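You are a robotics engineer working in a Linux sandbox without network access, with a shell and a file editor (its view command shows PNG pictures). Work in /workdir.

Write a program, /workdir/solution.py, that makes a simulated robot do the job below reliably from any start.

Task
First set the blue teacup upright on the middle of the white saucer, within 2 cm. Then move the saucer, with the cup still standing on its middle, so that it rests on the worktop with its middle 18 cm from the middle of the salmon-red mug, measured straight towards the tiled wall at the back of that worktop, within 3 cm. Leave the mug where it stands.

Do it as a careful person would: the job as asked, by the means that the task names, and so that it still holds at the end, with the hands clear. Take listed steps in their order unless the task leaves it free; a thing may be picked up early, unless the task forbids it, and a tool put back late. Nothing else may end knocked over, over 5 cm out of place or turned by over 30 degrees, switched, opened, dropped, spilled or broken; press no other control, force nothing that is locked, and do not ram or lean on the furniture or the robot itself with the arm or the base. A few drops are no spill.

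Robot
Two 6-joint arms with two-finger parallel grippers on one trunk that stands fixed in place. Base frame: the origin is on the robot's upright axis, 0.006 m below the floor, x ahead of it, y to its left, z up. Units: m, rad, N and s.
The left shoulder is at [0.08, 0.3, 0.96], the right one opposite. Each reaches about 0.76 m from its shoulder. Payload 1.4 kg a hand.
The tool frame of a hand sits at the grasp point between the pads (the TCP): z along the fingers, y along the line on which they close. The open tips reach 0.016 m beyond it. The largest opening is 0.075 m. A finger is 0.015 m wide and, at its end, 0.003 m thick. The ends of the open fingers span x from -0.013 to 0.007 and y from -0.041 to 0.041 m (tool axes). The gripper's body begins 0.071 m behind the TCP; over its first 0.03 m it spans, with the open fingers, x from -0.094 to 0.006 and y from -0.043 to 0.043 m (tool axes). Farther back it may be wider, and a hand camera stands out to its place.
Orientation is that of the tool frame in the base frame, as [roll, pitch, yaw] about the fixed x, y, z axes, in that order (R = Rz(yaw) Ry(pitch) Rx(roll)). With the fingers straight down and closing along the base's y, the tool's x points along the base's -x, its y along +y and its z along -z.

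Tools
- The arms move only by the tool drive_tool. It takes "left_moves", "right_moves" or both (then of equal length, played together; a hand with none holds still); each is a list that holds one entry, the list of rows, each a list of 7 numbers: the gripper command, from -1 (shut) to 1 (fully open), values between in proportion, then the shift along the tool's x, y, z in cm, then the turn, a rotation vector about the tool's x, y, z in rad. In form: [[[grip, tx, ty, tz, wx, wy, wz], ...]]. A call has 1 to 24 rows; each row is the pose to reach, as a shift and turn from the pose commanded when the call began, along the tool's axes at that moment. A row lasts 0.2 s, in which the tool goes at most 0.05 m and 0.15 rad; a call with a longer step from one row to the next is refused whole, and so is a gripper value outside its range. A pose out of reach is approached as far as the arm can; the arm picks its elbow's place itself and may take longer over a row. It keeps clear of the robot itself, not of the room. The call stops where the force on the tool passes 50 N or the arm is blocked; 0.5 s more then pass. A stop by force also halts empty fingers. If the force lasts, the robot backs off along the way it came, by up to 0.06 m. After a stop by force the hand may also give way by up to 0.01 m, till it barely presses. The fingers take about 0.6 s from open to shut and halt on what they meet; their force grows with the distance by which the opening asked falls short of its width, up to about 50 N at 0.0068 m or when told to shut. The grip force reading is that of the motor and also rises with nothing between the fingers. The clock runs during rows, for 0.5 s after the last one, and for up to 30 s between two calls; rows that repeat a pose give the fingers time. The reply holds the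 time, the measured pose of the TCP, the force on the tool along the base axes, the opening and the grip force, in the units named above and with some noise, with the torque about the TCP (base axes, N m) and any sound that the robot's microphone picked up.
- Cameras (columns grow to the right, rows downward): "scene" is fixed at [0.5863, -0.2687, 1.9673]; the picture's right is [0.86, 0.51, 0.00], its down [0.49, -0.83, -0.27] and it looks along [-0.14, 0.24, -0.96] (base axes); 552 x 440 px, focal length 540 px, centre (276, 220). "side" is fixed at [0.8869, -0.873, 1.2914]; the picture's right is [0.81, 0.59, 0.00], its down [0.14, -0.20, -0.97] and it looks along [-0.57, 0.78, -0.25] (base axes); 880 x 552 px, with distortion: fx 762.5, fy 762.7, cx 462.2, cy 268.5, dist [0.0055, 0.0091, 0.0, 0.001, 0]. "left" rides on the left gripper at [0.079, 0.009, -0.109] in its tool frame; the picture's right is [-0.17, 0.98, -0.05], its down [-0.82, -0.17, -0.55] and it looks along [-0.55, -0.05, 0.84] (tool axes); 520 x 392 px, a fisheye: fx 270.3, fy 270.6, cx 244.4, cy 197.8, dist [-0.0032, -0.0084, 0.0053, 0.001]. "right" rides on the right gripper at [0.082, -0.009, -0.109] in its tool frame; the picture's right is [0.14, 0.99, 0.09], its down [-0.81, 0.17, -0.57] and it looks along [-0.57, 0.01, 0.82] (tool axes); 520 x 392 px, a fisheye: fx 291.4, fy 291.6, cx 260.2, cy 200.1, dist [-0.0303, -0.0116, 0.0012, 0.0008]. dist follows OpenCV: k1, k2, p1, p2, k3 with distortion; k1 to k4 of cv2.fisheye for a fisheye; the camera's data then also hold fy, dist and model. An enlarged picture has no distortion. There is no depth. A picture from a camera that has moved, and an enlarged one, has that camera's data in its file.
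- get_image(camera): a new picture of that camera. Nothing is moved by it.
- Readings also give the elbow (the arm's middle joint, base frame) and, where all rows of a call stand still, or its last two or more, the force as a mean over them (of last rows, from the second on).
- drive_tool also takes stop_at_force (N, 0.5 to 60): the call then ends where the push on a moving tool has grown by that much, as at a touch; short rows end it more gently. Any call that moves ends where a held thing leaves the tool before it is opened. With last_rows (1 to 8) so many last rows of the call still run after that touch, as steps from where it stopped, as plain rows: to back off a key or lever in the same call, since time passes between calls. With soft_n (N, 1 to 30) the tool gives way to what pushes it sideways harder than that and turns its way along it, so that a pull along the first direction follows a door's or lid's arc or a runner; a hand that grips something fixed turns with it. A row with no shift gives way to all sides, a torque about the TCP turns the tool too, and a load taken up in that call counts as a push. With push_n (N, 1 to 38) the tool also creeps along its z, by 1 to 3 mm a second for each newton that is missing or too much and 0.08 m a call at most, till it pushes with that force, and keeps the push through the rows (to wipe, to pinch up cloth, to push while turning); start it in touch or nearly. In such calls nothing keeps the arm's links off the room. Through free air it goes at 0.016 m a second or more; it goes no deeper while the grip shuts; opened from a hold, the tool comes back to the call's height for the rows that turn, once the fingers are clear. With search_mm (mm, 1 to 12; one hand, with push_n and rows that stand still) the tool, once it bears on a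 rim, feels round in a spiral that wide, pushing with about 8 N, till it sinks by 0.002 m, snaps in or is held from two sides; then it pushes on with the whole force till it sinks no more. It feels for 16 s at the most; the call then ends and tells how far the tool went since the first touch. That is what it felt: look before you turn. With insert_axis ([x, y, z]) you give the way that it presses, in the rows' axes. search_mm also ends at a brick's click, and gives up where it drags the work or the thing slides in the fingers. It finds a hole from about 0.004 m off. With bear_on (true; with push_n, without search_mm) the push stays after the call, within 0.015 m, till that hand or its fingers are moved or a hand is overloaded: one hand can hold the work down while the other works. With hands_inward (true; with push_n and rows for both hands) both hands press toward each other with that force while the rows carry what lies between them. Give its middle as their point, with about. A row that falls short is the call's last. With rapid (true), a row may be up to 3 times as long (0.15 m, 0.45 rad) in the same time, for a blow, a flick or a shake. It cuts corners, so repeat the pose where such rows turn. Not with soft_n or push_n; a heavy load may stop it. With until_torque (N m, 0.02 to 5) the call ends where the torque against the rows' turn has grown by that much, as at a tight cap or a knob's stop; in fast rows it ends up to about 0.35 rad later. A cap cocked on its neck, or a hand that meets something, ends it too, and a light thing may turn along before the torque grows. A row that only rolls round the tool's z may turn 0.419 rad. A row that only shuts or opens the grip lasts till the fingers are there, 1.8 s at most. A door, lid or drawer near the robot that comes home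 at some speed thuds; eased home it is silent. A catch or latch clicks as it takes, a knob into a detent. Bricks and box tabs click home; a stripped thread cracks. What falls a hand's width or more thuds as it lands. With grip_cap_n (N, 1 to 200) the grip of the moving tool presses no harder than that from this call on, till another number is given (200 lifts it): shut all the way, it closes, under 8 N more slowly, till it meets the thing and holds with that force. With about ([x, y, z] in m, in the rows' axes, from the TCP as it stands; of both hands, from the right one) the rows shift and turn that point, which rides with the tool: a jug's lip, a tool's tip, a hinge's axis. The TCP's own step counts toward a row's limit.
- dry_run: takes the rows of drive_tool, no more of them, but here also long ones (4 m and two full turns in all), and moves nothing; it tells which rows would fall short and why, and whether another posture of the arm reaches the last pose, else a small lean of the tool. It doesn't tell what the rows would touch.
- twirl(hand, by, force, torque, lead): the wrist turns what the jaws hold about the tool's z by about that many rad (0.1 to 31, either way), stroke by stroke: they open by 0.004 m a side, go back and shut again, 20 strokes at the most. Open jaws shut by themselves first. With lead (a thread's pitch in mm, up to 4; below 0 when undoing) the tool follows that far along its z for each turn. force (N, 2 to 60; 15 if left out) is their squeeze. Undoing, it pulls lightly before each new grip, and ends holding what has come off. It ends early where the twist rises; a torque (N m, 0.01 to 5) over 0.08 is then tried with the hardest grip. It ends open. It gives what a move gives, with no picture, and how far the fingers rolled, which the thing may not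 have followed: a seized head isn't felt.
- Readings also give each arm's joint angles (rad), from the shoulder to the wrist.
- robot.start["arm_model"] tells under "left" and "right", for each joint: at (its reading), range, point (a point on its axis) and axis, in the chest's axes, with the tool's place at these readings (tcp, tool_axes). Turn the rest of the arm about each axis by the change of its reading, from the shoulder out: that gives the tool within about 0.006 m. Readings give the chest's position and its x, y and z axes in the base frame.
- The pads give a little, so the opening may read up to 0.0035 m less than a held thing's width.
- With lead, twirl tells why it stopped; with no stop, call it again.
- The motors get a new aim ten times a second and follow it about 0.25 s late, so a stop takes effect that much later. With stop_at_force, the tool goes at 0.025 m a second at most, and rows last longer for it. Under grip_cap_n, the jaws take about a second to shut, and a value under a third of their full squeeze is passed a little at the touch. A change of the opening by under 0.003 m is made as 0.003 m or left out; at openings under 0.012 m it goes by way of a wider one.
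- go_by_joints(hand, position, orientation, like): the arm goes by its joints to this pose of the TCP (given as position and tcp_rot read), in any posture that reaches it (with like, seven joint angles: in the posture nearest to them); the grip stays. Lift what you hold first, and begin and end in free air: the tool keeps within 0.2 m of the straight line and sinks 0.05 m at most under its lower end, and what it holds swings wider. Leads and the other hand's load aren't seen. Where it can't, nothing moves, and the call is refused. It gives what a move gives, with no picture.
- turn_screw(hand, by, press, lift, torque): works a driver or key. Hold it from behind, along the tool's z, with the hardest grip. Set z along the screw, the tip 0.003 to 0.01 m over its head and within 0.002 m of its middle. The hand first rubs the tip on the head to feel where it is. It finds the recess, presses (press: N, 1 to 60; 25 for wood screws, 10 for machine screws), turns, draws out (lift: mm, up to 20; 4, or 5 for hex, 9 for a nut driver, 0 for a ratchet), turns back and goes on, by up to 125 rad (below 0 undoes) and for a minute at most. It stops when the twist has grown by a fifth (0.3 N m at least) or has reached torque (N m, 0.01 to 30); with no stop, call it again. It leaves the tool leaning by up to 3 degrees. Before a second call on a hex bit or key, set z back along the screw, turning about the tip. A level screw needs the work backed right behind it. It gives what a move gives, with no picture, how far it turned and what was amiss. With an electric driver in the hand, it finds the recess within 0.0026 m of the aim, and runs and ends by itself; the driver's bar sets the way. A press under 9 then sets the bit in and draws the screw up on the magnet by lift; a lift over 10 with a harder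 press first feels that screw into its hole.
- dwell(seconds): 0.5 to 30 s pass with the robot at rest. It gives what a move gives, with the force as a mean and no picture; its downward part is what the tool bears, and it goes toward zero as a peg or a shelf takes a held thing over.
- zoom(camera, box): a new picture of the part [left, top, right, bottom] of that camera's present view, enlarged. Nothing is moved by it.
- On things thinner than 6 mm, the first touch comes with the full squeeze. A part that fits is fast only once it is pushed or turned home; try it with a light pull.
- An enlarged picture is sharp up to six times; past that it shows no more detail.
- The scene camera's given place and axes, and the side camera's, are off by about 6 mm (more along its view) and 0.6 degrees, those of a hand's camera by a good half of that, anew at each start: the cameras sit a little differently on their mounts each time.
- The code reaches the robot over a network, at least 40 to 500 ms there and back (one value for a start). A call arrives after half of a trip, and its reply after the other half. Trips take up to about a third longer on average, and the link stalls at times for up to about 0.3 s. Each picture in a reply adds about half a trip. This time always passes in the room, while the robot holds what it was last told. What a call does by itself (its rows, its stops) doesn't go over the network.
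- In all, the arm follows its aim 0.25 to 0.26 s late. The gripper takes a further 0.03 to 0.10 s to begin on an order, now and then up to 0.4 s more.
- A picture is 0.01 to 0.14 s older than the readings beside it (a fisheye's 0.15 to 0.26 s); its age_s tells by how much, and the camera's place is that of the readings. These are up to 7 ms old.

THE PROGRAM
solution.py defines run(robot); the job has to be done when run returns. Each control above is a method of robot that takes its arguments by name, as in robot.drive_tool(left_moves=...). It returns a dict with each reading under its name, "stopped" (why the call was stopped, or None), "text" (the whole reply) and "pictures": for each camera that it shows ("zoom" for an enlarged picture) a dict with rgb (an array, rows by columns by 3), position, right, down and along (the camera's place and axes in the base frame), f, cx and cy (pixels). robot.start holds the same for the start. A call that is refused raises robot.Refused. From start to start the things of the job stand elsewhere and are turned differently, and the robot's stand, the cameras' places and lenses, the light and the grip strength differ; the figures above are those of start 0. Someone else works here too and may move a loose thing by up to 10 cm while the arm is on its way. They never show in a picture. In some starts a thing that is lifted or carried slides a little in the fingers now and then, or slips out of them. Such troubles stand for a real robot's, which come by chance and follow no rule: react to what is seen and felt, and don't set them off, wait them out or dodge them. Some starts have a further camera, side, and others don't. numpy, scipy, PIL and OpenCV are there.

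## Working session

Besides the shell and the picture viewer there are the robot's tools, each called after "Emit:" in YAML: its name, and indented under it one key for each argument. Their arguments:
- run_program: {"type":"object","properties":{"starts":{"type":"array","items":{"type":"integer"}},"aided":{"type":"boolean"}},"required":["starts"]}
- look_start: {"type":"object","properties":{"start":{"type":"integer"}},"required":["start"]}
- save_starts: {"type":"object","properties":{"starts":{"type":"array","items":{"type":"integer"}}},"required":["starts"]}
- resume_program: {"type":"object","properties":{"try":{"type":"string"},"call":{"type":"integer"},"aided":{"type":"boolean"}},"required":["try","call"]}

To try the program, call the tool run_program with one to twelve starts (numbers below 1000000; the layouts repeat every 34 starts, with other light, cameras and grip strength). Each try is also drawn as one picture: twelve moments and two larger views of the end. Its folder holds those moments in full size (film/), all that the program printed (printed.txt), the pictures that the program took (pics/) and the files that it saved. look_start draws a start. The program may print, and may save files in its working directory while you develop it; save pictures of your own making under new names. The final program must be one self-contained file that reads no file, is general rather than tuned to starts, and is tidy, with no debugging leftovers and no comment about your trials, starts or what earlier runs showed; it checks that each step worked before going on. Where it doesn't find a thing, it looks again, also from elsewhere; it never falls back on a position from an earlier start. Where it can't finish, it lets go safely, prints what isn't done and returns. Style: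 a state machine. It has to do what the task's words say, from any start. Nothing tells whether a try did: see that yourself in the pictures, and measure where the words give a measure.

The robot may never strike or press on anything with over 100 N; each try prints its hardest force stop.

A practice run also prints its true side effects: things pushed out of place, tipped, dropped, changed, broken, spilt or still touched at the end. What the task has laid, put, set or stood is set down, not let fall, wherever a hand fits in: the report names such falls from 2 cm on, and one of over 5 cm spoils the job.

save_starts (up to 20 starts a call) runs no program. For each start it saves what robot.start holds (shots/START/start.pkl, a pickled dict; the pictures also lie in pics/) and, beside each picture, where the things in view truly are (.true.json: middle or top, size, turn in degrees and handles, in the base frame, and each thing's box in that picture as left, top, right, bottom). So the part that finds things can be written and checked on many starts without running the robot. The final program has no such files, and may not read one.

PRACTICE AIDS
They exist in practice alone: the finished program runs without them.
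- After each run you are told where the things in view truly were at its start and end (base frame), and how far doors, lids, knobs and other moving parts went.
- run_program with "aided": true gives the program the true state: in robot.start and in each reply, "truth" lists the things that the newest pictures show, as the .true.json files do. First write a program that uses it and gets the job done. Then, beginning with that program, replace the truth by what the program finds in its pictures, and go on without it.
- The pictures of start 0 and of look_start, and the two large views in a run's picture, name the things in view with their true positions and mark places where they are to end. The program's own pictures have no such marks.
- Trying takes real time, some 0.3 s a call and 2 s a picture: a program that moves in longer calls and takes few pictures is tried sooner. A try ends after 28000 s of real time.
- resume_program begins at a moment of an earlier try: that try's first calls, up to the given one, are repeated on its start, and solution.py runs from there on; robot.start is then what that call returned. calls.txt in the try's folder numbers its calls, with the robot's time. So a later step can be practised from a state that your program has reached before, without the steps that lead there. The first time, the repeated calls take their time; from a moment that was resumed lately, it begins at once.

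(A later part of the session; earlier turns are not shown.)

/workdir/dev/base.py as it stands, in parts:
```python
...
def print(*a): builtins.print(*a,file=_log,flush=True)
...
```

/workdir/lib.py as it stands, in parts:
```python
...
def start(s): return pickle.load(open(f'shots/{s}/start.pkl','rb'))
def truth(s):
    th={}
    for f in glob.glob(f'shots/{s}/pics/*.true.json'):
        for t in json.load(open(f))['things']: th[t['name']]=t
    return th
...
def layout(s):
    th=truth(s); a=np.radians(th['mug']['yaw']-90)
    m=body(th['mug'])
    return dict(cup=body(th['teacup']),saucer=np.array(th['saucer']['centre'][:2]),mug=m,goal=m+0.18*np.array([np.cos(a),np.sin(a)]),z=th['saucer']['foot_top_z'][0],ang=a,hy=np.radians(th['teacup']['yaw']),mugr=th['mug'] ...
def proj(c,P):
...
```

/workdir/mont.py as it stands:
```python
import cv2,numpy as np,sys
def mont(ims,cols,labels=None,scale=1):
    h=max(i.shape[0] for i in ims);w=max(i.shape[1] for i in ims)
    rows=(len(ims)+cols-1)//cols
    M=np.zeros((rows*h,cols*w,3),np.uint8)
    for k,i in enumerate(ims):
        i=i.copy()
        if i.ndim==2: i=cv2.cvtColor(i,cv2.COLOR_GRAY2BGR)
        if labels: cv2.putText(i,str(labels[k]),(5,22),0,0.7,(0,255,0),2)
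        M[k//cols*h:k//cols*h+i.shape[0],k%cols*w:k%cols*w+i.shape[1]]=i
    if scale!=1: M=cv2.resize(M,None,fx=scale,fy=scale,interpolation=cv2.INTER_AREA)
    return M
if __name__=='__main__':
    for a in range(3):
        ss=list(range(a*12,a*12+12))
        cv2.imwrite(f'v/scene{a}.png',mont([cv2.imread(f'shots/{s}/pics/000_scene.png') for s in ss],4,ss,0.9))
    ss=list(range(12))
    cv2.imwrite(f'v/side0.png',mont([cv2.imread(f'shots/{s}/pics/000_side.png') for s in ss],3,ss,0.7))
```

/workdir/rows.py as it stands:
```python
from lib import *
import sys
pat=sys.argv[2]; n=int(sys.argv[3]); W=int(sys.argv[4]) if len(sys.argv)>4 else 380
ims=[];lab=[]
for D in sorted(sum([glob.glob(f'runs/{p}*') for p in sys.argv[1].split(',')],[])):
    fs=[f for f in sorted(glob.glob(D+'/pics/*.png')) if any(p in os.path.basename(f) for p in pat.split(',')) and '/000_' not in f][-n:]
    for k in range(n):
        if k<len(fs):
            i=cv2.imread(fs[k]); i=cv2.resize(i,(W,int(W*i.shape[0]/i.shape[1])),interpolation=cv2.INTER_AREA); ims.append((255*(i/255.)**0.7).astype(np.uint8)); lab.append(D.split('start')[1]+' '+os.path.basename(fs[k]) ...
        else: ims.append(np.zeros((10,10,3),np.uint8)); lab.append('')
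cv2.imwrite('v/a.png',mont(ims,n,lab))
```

View /workdir/v/a.png

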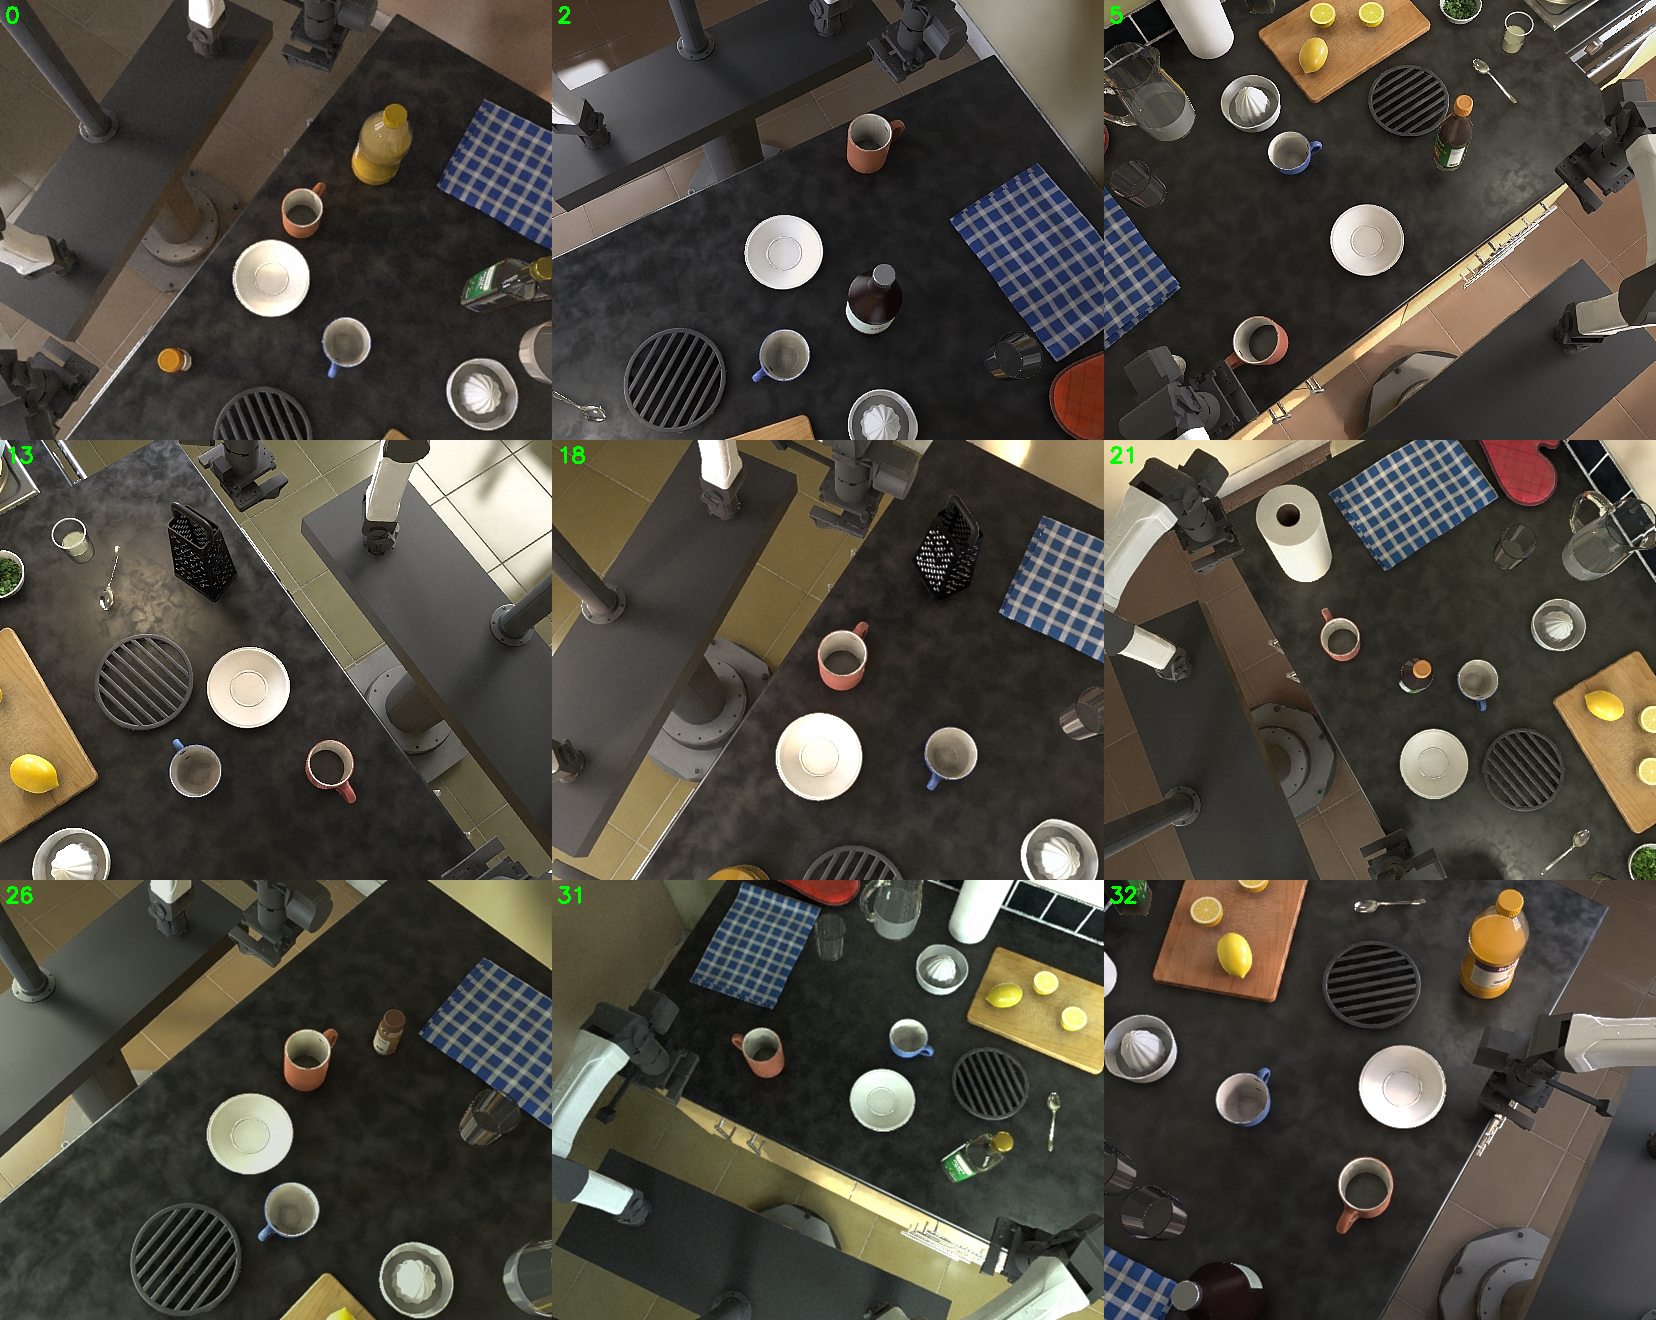

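```bash
cd /workdir && cat > t3.py <<'E'
from lib import *
fixed={'teacup','saucer','mug','deep worktop'}
import collections
cnt=collections.Counter()
for s in range(40):
    for n in truth(s): cnt[n]+=1
print(cnt)
for s in range(40):
    th=truth(s); L=layout(s)
    o=[]
    for n,t in th.items():
        if n in fixed or 'size' not in t or 'centre' not in t: continue
        c=t['centre']
        if c[0]<0.83 and -0.55<c[1]<0.5 and t['size'][2]>0.03 and c[2]>0.9 and 'lemon' not in n:
            o.append(f"{n[:14]}({c[0]:.2f},{c[1]:.2f},w{t['size'][0]:.2f},h{t['size'][2]:.2f})")
    f=lambda p:f"({p[0]:.2f},{p[1]:.2f})"
    print(s,'C',f(L['cup']),'S',f(L['saucer']),'M',f(L['mug']),*o)
E
python t3.py
```

```text
Counter({'teacup': 40, 'saucer': 40, 'mug': 40, 'top drawer unit drawer': 40, 'deep worktop': 39, 'teaspoon': 31, 'trivet': 25, 'lid': 17, 'juice glass': 15, 'second drawer unit drawer': 14, 'spice jar': 11, 'left crockery cupboard door': 9, 'right crockery cupboard door': 9, 'box grater': 7, 'squash bottle': 6, 'squash bottle cap': 6, 'condiment bottle': 6, 'olive oil bottle': 5, 'beer bottle': 4, 'beer bottle cap': 4, 'tumbler': 3, 'oven temperature dial': 3, 'coffee jar lid': 2, 'coffee jar': 2, 'kitchen roll': 2, 'bag of flour': 2, 'side plate': 1, 'potato masher': 1})
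0 C (0.66,-0.16) S (0.48,-0.12) M (0.47,0.01) spice jar(0.40,-0.34,w0.04,h0.10) squash bottle(0.55,0.20,w0.10,h0.23)
1 C (0.65,-0.15) S (0.52,-0.26) M (0.48,-0.03) olive oil bott(0.52,0.18,w0.06,h0.29) spice jar(0.58,-0.47,w0.04,h0.10)
2 C (0.70,-0.17) S (0.53,-0.08) M (0.43,0.17)
3 C (0.74,0.02) S (0.51,-0.11) M (0.49,0.18) condiment bott(0.59,0.36,w0.07,h0.23)
4 C (0.65,-0.12) S (0.51,-0.13) M (0.50,0.19) box grater(0.56,0.43,w0.10,h0.24)
5 C (0.70,-0.06) S (0.46,-0.08) M (0.41,0.19) spice jar(0.48,0.36,w0.04,h0.10) condiment bott(0.50,-0.34,w0.07,h0.23)
6 C (0.63,-0.09) S (0.49,-0.12) M (0.48,0.10) spice jar(0.53,0.27,w0.04,h0.10) beer bottle(0.47,-0.35,w0.09,h0.28)
7 C (0.62,-0.09) S (0.46,-0.20) M (0.41,-0.03)
8 C (0.69,0.02) S (0.51,-0.06) M (0.49,0.20) box grater(0.54,0.42,w0.10,h0.24) juice glass(0.68,-0.55,w0.06,h0.08)
9 C (0.64,-0.01) S (0.47,-0.05) M (0.43,0.16)
10 C (0.76,-0.01) S (0.48,-0.05) M (0.41,0.18) coffee jar(0.49,0.42,w0.08,h0.12)
11 C (0.70,-0.14) S (0.52,-0.08) M (0.49,0.10)
12 C (0.68,-0.15) S (0.51,-0.14) M (0.44,0.08) tumbler(0.43,-0.38,w0.08,h0.09) spice jar(0.53,0.29,w0.04,h0.10)
13 C (0.62,-0.10) S (0.47,-0.18) M (0.43,0.02) box grater(0.41,-0.41,w0.10,h0.24) olive oil bott(0.51,0.23,w0.06,h0.29)
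14 C (0.74,-0.04) S (0.49,-0.10) M (0.44,0.16)
15 C (0.67,-0.06) S (0.50,-0.27) M (0.46,0.04) kitchen roll(0.45,-0.53,w0.12,h0.24) box grater(0.56,0.27,w0.10,h0.24)
16 C (0.65,-0.00) S (0.49,-0.07) M (0.42,0.15) bag of flour(0.47,0.35,w0.12,h0.19)
17 C (0.70,-0.06) S (0.50,-0.15) M (0.41,0.15) tumbler(0.39,-0.39,w0.08,h0.09) box grater(0.49,0.41,w0.10,h0.24)
18 C (0.68,0.00) S (0.48,-0.09) M (0.44,0.07) box grater(0.53,0.33,w0.10,h0.24) squash bottle(0.47,-0.35,w0.10,h0.23)
19 C (0.76,-0.12) S (0.52,-0.04) M (0.47,0.13) spice jar(0.52,-0.24,w0.04,h0.10) potato masher(0.53,0.32,w0.08,h0.23)
20 C (0.71,0.04) S (0.50,-0.08) M (0.50,0.18) condiment bott(0.50,0.35,w0.07,h0.23) juice glass(0.65,-0.42,w0.06,h0.08)
21 C (0.67,-0.01) S (0.52,-0.14) M (0.44,0.18) kitchen roll(0.44,0.41,w0.12,h0.23) bag of flour(0.50,-0.46,w0.12,h0.19) condiment bott(0.55,0.05,w0.07,h0.23)
22 C (0.70,-0.12) S (0.48,-0.15) M (0.43,0.04) squash bottle(0.44,-0.36,w0.10,h0.23)
23 C (0.73,-0.04) S (0.56,0.05) M (0.45,0.22)
24 C (0.66,-0.06) S (0.51,-0.07) M (0.50,0.17)
25 C (0.67,-0.07) S (0.53,-0.11) M (0.43,0.16) coffee jar(0.46,0.37,w0.08,h0.12)
26 C (0.68,-0.02) S (0.53,0.04) M (0.52,0.20) spice jar(0.60,0.34,w0.04,h0.10) juice glass(0.64,-0.53,w0.06,h0.08)
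27 C (0.67,-0.03) S (0.48,-0.09) M (0.44,0.22) tumbler(0.50,0.43,w0.08,h0.09)
28 C (0.72,-0.13) S (0.56,-0.10) M (0.48,0.07) beer bottle(0.53,0.25,w0.09,h0.28) spice jar(0.45,-0.34,w0.04,h0.10)
29 C (0.74,0.07) S (0.49,-0.04) M (0.49,0.17) beer bottle(0.50,0.33,w0.09,h0.28) olive oil bott(0.51,-0.26,w0.06,h0.29) juice glass(0.61,-0.41,w0.06,h0.08)
30 C (0.73,-0.06) S (0.58,-0.06) M (0.46,0.20) squash bottle(0.47,0.37,w0.10,h0.23)
31 C (0.67,-0.13) S (0.51,-0.13) M (0.50,0.16) olive oil bott(0.43,-0.34,w0.06,h0.29)
32 C (0.73,0.00) S (0.52,-0.16) M (0.48,0.03) squash bottle(0.48,-0.42,w0.10,h0.23) beer bottle(0.58,0.27,w0.09,h0.28)
33 C (0.74,-0.02) S (0.58,-0.03) M (0.48,0.12)
34 C (0.66,-0.16) S (0.48,-0.12) M (0.47,0.01) spice jar(0.40,-0.34,w0.04,h0.10) squash bottle(0.55,0.20,w0.10,h0.23)
35 C (0.65,-0.15) S (0.52,-0.26) M (0.48,-0.03) olive oil bott(0.52,0.18,w0.06,h0.29) spice jar(0.58,-0.47,w0.04,h0.10)
36 C (0.70,-0.17) S (0.53,-0.08) M (0.43,0.17)
37 C (0.74,0.02) S (0.51,-0.11) M (0.49,0.18) condiment bott(0.59,0.36,w0.07,h0.23)
38 C (0.65,-0.12) S (0.51,-0.13) M (0.50,0.19) box grater(0.56,0.43,w0.10,h0.24)
39 C (0.70,-0.06) S (0.46,-0.08) M (0.41,0.19) spice jar(0.48,0.36,w0.04,h0.10) condiment bott(0.50,-0.34,w0.07,h0.23)
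```

```bash
cd /workdir && cat dev/e2.py dev/e3.py; cat runs/004_start24/printed.txt | cut -c1-220 | tail -40
```

```text
def run(robot):
    CAMS.update(robot.start['pictures']);T=things(robot.start);z0=T['saucer']['foot_top_z'][0]
    A=Arm(robot,'right');d=np.radians;B=BASE['right']
    if A.p[2]<1: A.move(A.p+[0,0,0.13])
    cup=np.r_[body(T['teacup']),z0]; sau=np.r_[body(T['saucer']),z0]; v=cup-B; az=np.arctan2(v[1],v[0]); D=np.hypot(*v[:2])-0.02
    if D<0.66: beta,a2,side=6,52,1
    elif D>0.735: beta,a2,side=60,0,1
    elif D>0.70: beta,a2,side=52,30,1
    else: beta,a2,side=30,52,1
    best=None
    for phi in np.arange(60,300,5):
        R,n,e=rim_rot(az+d(phi),d(beta),d(a2),side); p=cup+0.062*Z+0.041*n+0.004*e
        q,w=ik('right',p,R)
        if abs(q[6])<2 and (best is None or w+0.02*abs(q[5]-1.57)<best[0]): best=(w+0.02*abs(q[5]-1.57),phi,R,n,e,p)
    w,phi,R,n,e,p=best; print(D,w,phi)
    up=unit(-e+0.5*Z)
    A.joints(p+0.06*up+0.08*Z-0.12*heading(az),R)
    A.move(p+0.045*up-0.02*heading(az),opening=0.035,hold=1)
    c,ax=look(robot,A,'cup',cup); off=c-cup
    settle(A,p+off,R,step=0.01); look(robot,A,'cup',cup)
    zoom(robot,'side',cup+0.05*Z,0.2)
    for o in (0.025,0.018,0.012,0.0):
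        A.move(opening=o); show(zoom(robot,'side',cup+0.05*Z,0.2))
    A.move(A.cp+0.04*Z-0.03*heading(az),step=0.01); r=zoom(robot,'side',cup+0.08*Z,0.2); show(r)
    robot.get_image(camera='right')
    v=sau-B; az2=np.arctan2(v[1],v[0]); best=None
    for b2 in range(6,40,3):
      for phi2 in np.arange(60,300,5):
        R2,n2,e2=rim_rot(az2+d(phi2),d(b2),d(a2),side); p2=sau+0.068*Z+0.041*n2+0.004*e2
        q,w=ik('right',p2,R2)
        if ok('right',p2+0.04*Z,R2) and (best is None or abs(q[5]-1.57)<best[0]): best=(abs(q[5]-1.57),b2,phi2,R2,p2,e2)
      if best: break
    _,b2,phi2,R2,p2,e2=best; print(b2,phi2)
    settle(A,p2+off+0.03*Z,R2,step=0.02,turn=0.08); show(zoom(robot,'side',sau+0.06*Z,0.2)); look(robot,A,'saucer',sau)
    settle(A,p2+off,R2,step=0.01,n=1); show(zoom(robot,'side',sau+0.06*Z,0.2))
    A.move(opening=0.014);A.move(opening=0.03); show(zoom(robot,'side',sau+0.06*Z,0.2))
    A.move(A.cp-0.05*e2,step=0.015); show(zoom(robot,'side',sau+0.06*Z,0.2))
def run(robot):
    A=Arm(robot,'right');d=np.radians;B=BASE['right']
    if A.p[2]<1: A.move(A.p+[0,0,0.13])
    rng=np.random.default_rng(0); data=[]
    for r,t in ((0.68,62),(0.5,55)):
        R=tool_rot(0.45,d(t),d(-90)); p=B+r*heading(0.45)+0.14*Z
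        A.joints(p,R); q=ik('right',p,R)[0]; data.append((q.copy(),A.q,A.p-fk('right',A.q)[0]))
        steps=[(1,0.005)]*5+[(1,-0.01)]*5+[(1,0.06),(1,-0.04),(3,0.06),(3,0.005),(3,0.005),(3,-0.07),(4,0.06),(4,-0.06),(0,0.05),(0,-0.05)]
        for j,dq in steps:
            q[j]+=dq; A.move(*fk('right',q),step=0.008); data.append((q.copy(),A.q,A.p-fk('right',A.q)[0]))
        for k in range(10):
            qq=q+rng.choice([-1,1],7)*0.03*np.array([1,1,0,1,1,1,1])*rng.uniform(0.3,1.5,7); A.move(*fk('right',qq),step=0.01); data.append((qq.copy(),A.q,A.p-fk('right',A.q)[0]))
    pickle.dump(data,open('data.pkl','wb'))
J t=1.6 p=[ 0.5685 -0.2299  1.1583] err=[-1.1 -1.7  8.3] rot=[ 0.7 -0.5 -0.9] f=[-1.1 -0.4  2. ] open=0.075 gf=0.1  
[-0.103  0.15   0.     1.758 -0.354  0.675 -0.276] (array([-0.1038,  0.1496,  0.    ,  1.7568, -0.3549,  0.6743, -0.2765]), np.float64(0.37492589791941267))
J t=3.6 p=[ 0.5675 -0.2259  1.1508] err=[-2.1  2.3  0.8] rot=[ 0.2 -0.1 -0.3] f=[-2.6  1.7 -1. ] open=0.075 gf=0.1  
[-0.175  0.332  0.     1.66  -0.415  0.599  1.285] (array([-0.1748,  0.3323,  0.    ,  1.6606, -0.4166,  0.5977,  1.2853]), np.float64(0.39155692482774873))
M t=6.0 p=[ 0.5679 -0.2263  1.1509] err=[-1.7  1.9  0.9] rot=[ 0.1 -0.2 -0.3] f=[-2.1  0.8 -0.7] open=0.0 gf=42.1  
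M t=8.6 p=[ 0.5679 -0.2263  1.1509] err=[-1.7  1.9  0.9] rot=[ 0.1 -0.2 -0.3] f=[-1.9  0.5 -0.6] open=0.025 gf=0.1  
M t=12.3 p=[ 0.6127 -0.079   1.081 ] err=[-0.1 -1.9  4. ] rot=[ 0.  -0.8  0.5] f=[-6.9 -3.2 -3.8] open=0.025 gf=0.1  
M t=14.0 p=[ 0.6378 -0.0676  1.0363] err=[-2.8 -1.7  9.3] rot=[ 0.  -0.7  0.5] f=[ 1.5 -0.7  1.8] open=0.025 gf=0.0  
M t=18.1 p=[ 0.5937 -0.0833  1.0388] err=[-0.5  1.3 -8.2] rot=[ 0.9  0.1 -0.3] f=[-1.1  1.8 -1.7] open=0.025 gf=0.3  
M t=25.8 p=[ 0.5968 -0.0853  1.0413] err=[ 2.6 -0.7 -5.7] rot=[-1.   0.2  0.2] f=[6.5 3.2 1.4] open=0.025 gf=0.1  
M t=27.7 p=[ 0.6696 -0.0519  1.0506] err=[-2.5  1.3  3.6] rot=[ 0.5 -0.   0.2] f=[-12.7  -5.2  -2.7] open=0.025 gf=0.1  
(array([ 0.4684,  0.7608,  0.    ,  0.9865,  0.3486,  1.6444, -1.5282]), np.float64(0.48078774467554114)) [ 0.473  0.747  0.     1.004  0.337  1.649 -1.524]
M t=28.8 p=[ 0.6883 -0.045   1.053 ] err=[-2.4  0.7  6. ] rot=[0.7 0.  0.2] f=[-13.   -6.7  -3.6] open=0.025 gf=0.0  
(array([ 0.4652,  0.8875,  0.    ,  0.762 ,  0.4464,  1.6417, -1.5298]), np.float64(0.498838394340663)) [ 0.469  0.869  0.     0.78   0.433  1.646 -1.524]
M t=29.8 p=[ 0.6976 -0.0407  1.0539] err=[-2.3  1.2  6.9] rot=[0.7 0.1 0.3] f=[-12.   -5.6  -4.7] open=0.025 gf=0.0  
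(array([ 0.4637,  0.9742,  0.    ,  0.6012,  0.5205,  1.6404, -1.5305]), np.float64(0.5079183246007476)) [ 0.468  0.955  0.     0.618  0.51   1.646 -1.524]
M t=30.8 p=[ 0.7073 -0.0374  1.0533] err=[-1.9  0.8  6.3] rot=[0.8 0.  0.2] f=[-6.3 -2.2  1.3] open=0.025 gf=0.0  
(array([ 0.4623,  1.1584,  0.    ,  0.2402,  0.6972,  1.6392, -1.5312]), np.float64(0.5170321099074906)) [ 0.466  1.115  0.     0.311  0.656  1.644 -1.525]
M t=31.8 p=[ 0.7073 -0.0372  1.0537] err=[-11.2  -2.7   6.7] rot=[0.8 0.  0.2] f=[-2.  -0.5  0. ] open=0.025 gf=0.0  ['right hand out of reach, approached as far as the arm can: row 1 (row 1: the arm is stretched; short 
(array([ 0.4609,  1.166 ,  0.    ,  0.2402,  0.6895,  1.638 , -1.5319]), np.float64(0.5261779952673007)) [ 0.466  1.122  0.     0.297  0.663  1.644 -1.525]
M t=32.8 p=[ 0.7082 -0.0368  1.0531] err=[-19.5  -6.1   6.1] rot=[0.9 0.  0.3] f=[-1.1 -1.4  1.9] open=0.025 gf=0.1  ['right hand out of reach, approached as far as the arm can: row 1 (row 1: the arm is stretched; short 
(array([ 0.4596,  1.1733,  0.    ,  0.2402,  0.6821,  1.6368, -1.5326]), np.float64(0.5353543394045044)) [ 0.466  1.136  0.     0.271  0.672  1.644 -1.527]
M t=34.5 p=[ 0.6197 -0.077   1.037 ] err=[-15.3  -8.9 -10. ] rot=[-0.9 -0.  -0. ] f=[9.6 4.6 2. ] open=0.025 gf=0.1  
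```

```bash
cd /workdir && for s in 24 17; do echo == $s; cat runs/005_start$s/printed.txt runs/005_start$s/log.txt 2>/dev/null| grep -E "TRUTH|^[0-9]|open=0.00" | cut -c1-150 | head -30; done; python rows.py 005 zoom 9 200
```

```text
== 24
0.6260278341127878 0.4966574460644124 105
    TRUTH [('teacup', [0.668, 0.038], -95.0, 1, [0.916, 0.981]), ('saucer', [0.51, -0.072], -86.0, 0, [0.917, 0.937])]
    TRUTH [('teacup', [0.668, 0.039], -95.0, 0, [0.917, 0.979]), ('saucer', [0.51, -0.072], -86.0, 0, [0.917, 0.937])]
    TRUTH [('teacup', [0.668, 0.04], -95.0, 0, [0.917, 0.979]), ('saucer', [0.51, -0.072], -86.0, 0, [0.917, 0.937])]
    TRUTH [('teacup', [0.669, 0.04], -97.0, 0, [0.917, 0.979]), ('saucer', [0.51, -0.072], -86.0, 0, [0.917, 0.937])]
    TRUTH [('teacup', [0.67, 0.042], -98.0, 0, [0.917, 0.979]), ('saucer', [0.51, -0.072], -86.0, 0, [0.917, 0.937])]
    TRUTH [('teacup', [0.671, 0.042], -98.0, 0, [0.917, 0.979]), ('saucer', [0.51, -0.072], -86.0, 0, [0.917, 0.937])]
    TRUTH [('teacup', [0.671, 0.042], -98.0, 0, [0.917, 0.979]), ('saucer', [0.51, -0.072], -86.0, 0, [0.917, 0.937])]
6 100
    TRUTH [('teacup', [0.671, 0.042], -98.0, 0, [0.917, 0.979]), ('saucer', [0.51, -0.072], -86.0, 0, [0.917, 0.937])]
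    TRUTH [('teacup', [0.671, 0.042], -98.0, 0, [0.917, 0.979]), ('saucer', [0.51, -0.072], -86.0, 0, [0.917, 0.937])]
    TRUTH [('teacup', [0.671, 0.042], -98.0, 0, [0.917, 0.979]), ('saucer', [0.51, -0.072], -86.0, 0, [0.917, 0.937])]
    TRUTH [('teacup', [0.671, 0.042], -98.0, 0, [0.917, 0.979]), ('saucer', [0.51, -0.072], -86.0, 0, [0.917, 0.937])]
    TRUTH [('teacup', [0.671, 0.042], -98.0, 0, [0.917, 0.979]), ('saucer', [0.51, -0.072], -86.0, 0, [0.917, 0.937])]
== 17
0.6696093096819387 0.4940630389162832 125
    TRUTH [('teacup', [0.706, 0.025], -90.0, 0, [0.911, 0.973]), ('saucer', [0.505, -0.153], -168.0, 0, [0.911, 0.931])]
    TRUTH [('teacup', [0.701, 0.019], -89.0, 0, [0.911, 0.973]), ('saucer', [0.505, -0.153], -168.0, 0, [0.911, 0.931])]
    TRUTH [('teacup', [0.703, 0.018], -89.0, 0, [0.911, 0.973]), ('saucer', [0.505, -0.153], -168.0, 0, [0.911, 0.931])]
    TRUTH [('teacup', [0.706, 0.017], -87.0, 0, [0.911, 0.973]), ('saucer', [0.505, -0.153], -168.0, 0, [0.911, 0.931])]
    TRUTH [('teacup', [0.714, 0.007], -111.0, 4, [0.907, 0.979]), ('saucer', [0.505, -0.153], -168.0, 0, [0.911, 0.931])]
    TRUTH [('teacup', [0.76, -0.146], -102.0, 58, [0.866, 1.014]), ('saucer', [0.505, -0.153], -168.0, 0, [0.911, 0.931])]
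    TRUTH [('teacup', [0.76, -0.147], -102.0, 58, [0.866, 1.014]), ('saucer', [0.505, -0.153], -168.0, 0, [0.911, 0.931])]
6 100
    TRUTH [('teacup', [0.76, -0.147], -102.0, 58, [0.866, 1.014]), ('saucer', [0.505, -0.153], -168.0, 0, [0.911, 0.931])]
    TRUTH [('teacup', [0.76, -0.147], -102.0, 58, [0.866, 1.014]), ('saucer', [0.505, -0.153], -168.0, 0, [0.911, 0.931])]
    TRUTH [('teacup', [0.76, -0.147], -102.0, 58, [0.866, 1.014]), ('saucer', [0.505, -0.153], -168.0, 0, [0.911, 0.931])]
    TRUTH [('teacup', [0.76, -0.147], -102.0, 58, [0.866, 1.014]), ('saucer', [0.505, -0.153], -168.0, 0, [0.911, 0.931])]
    TRUTH [('teacup', [0.76, -0.147], -102.0, 58, [0.866, 1.014]), ('saucer', [0.505, -0.153], -168.0, 0, [0.911, 0.931])]
```

View /workdir/v/a.png

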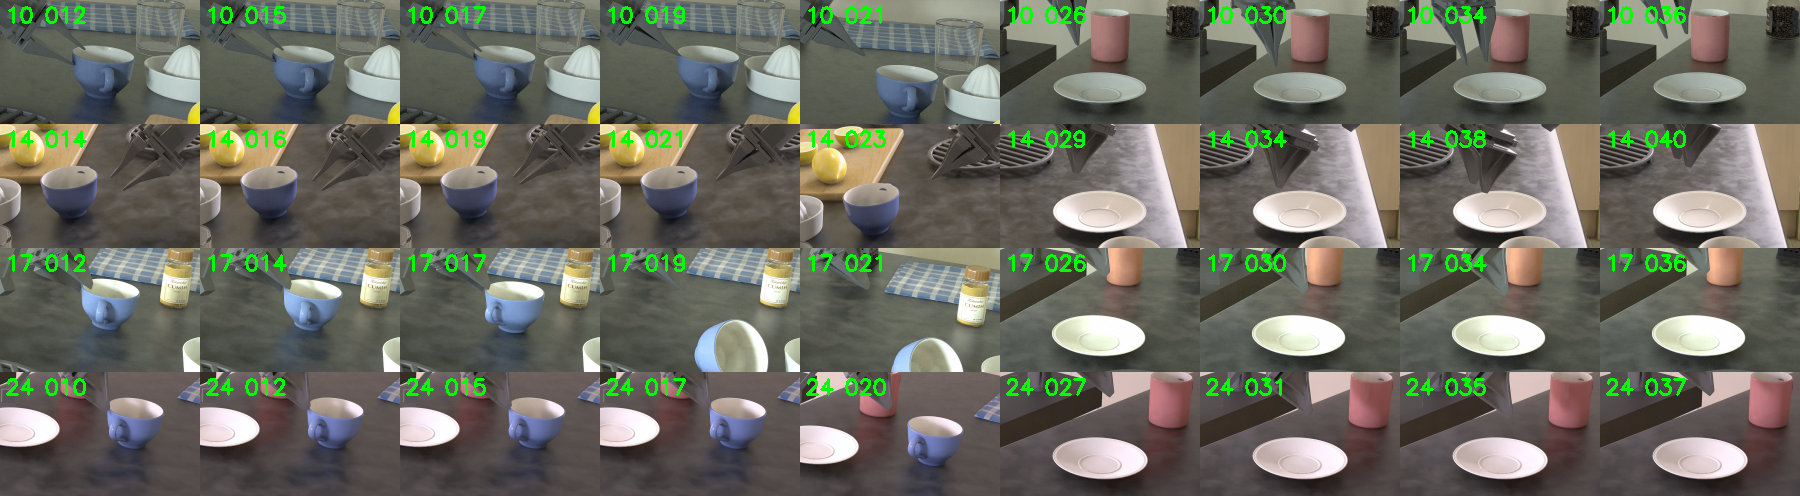

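```bash
cd /workdir && cat > t4.py <<'E'
from lib import *
ims=[];lab=[]
for s in range(40):
    L=layout(s); c=start(s)['pictures']['scene']
    row=[]
    for k,h in (('cup',0.04),('mug',0.06)):
        P=np.r_[L[k],L['z']+h]; u,v=proj(c,P); r=0.085*c['f']/np.linalg.norm(P-c['position'])
        M=np.array([[2*r/100,0,u-r],[0,2*r/100,v-r]])
        row.append(cv2.warpAffine(c['rgb'][:,:,::-1],M,(100,100),flags=cv2.WARP_INVERSE_MAP|cv2.INTER_CUBIC))
    ims.append(np.hstack(row));lab.append(s)
cv2.imwrite('v/a.png',mont(ims,8,lab))
import pprint
m=start(0)['arm_model']['right']
print({k:v for k,v in m.items() if k!='joints'}) if isinstance(m,dict) else 0
for j in m['joints']: print(j)
print([start(s)['pictures']['side'].get('dist') for s in range(8)])
E
python t4.py
```

```text
{'at': [-0.63129, 0.02409, 0.0, 1.58528, 1.52908, 1.5783, -0.62605], 'range': [[-2.58309, 3.01942], [-1.53589, 2.05949], [0.0, 0.0], [0.03491, 3.05433], [-1.53589, 1.53589], [0.03491, 3.10669], [-2.05949, 2.05949]], 'point': [[0.06, -0.3, -0.0409], [0.0762, -0.3118, 0.0], [0.0762, -0.3118, 0.0], [0.0813, -0.3155, 0.2639], [0.2808, -0.4614, 0.3144], [0.3129, -0.4848, 0.2406], [0.2809, -0.4618, 0.2051]], 'axis': [[0.0, 0.0, 1.0], [0.5901, 0.8073, 0.0], [0.0, 0.0, 0.0], [0.5901, 0.8073, 0.0], [0.5901, 0.8073, 0.0], [-0.8073, 0.5901, -0.0032], [-0.0018, -0.0079, -1.0]], 'slides': [False, False, False, False, False, False, False], 'tcp': [0.2367, -0.4626, 0.0742], 'tool_axes': [[-1.0, 0.0052, 0.0018], [0.0052, 1.0, -0.0079], [-0.0018, -0.0079, -1.0]]}Traceback (most recent call last):
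  File "/workdir/t4.py", line 15, in <module>
    for j in m['joints']: print(j)
             ~^^^^^^^^^^
KeyError: 'joints'
```

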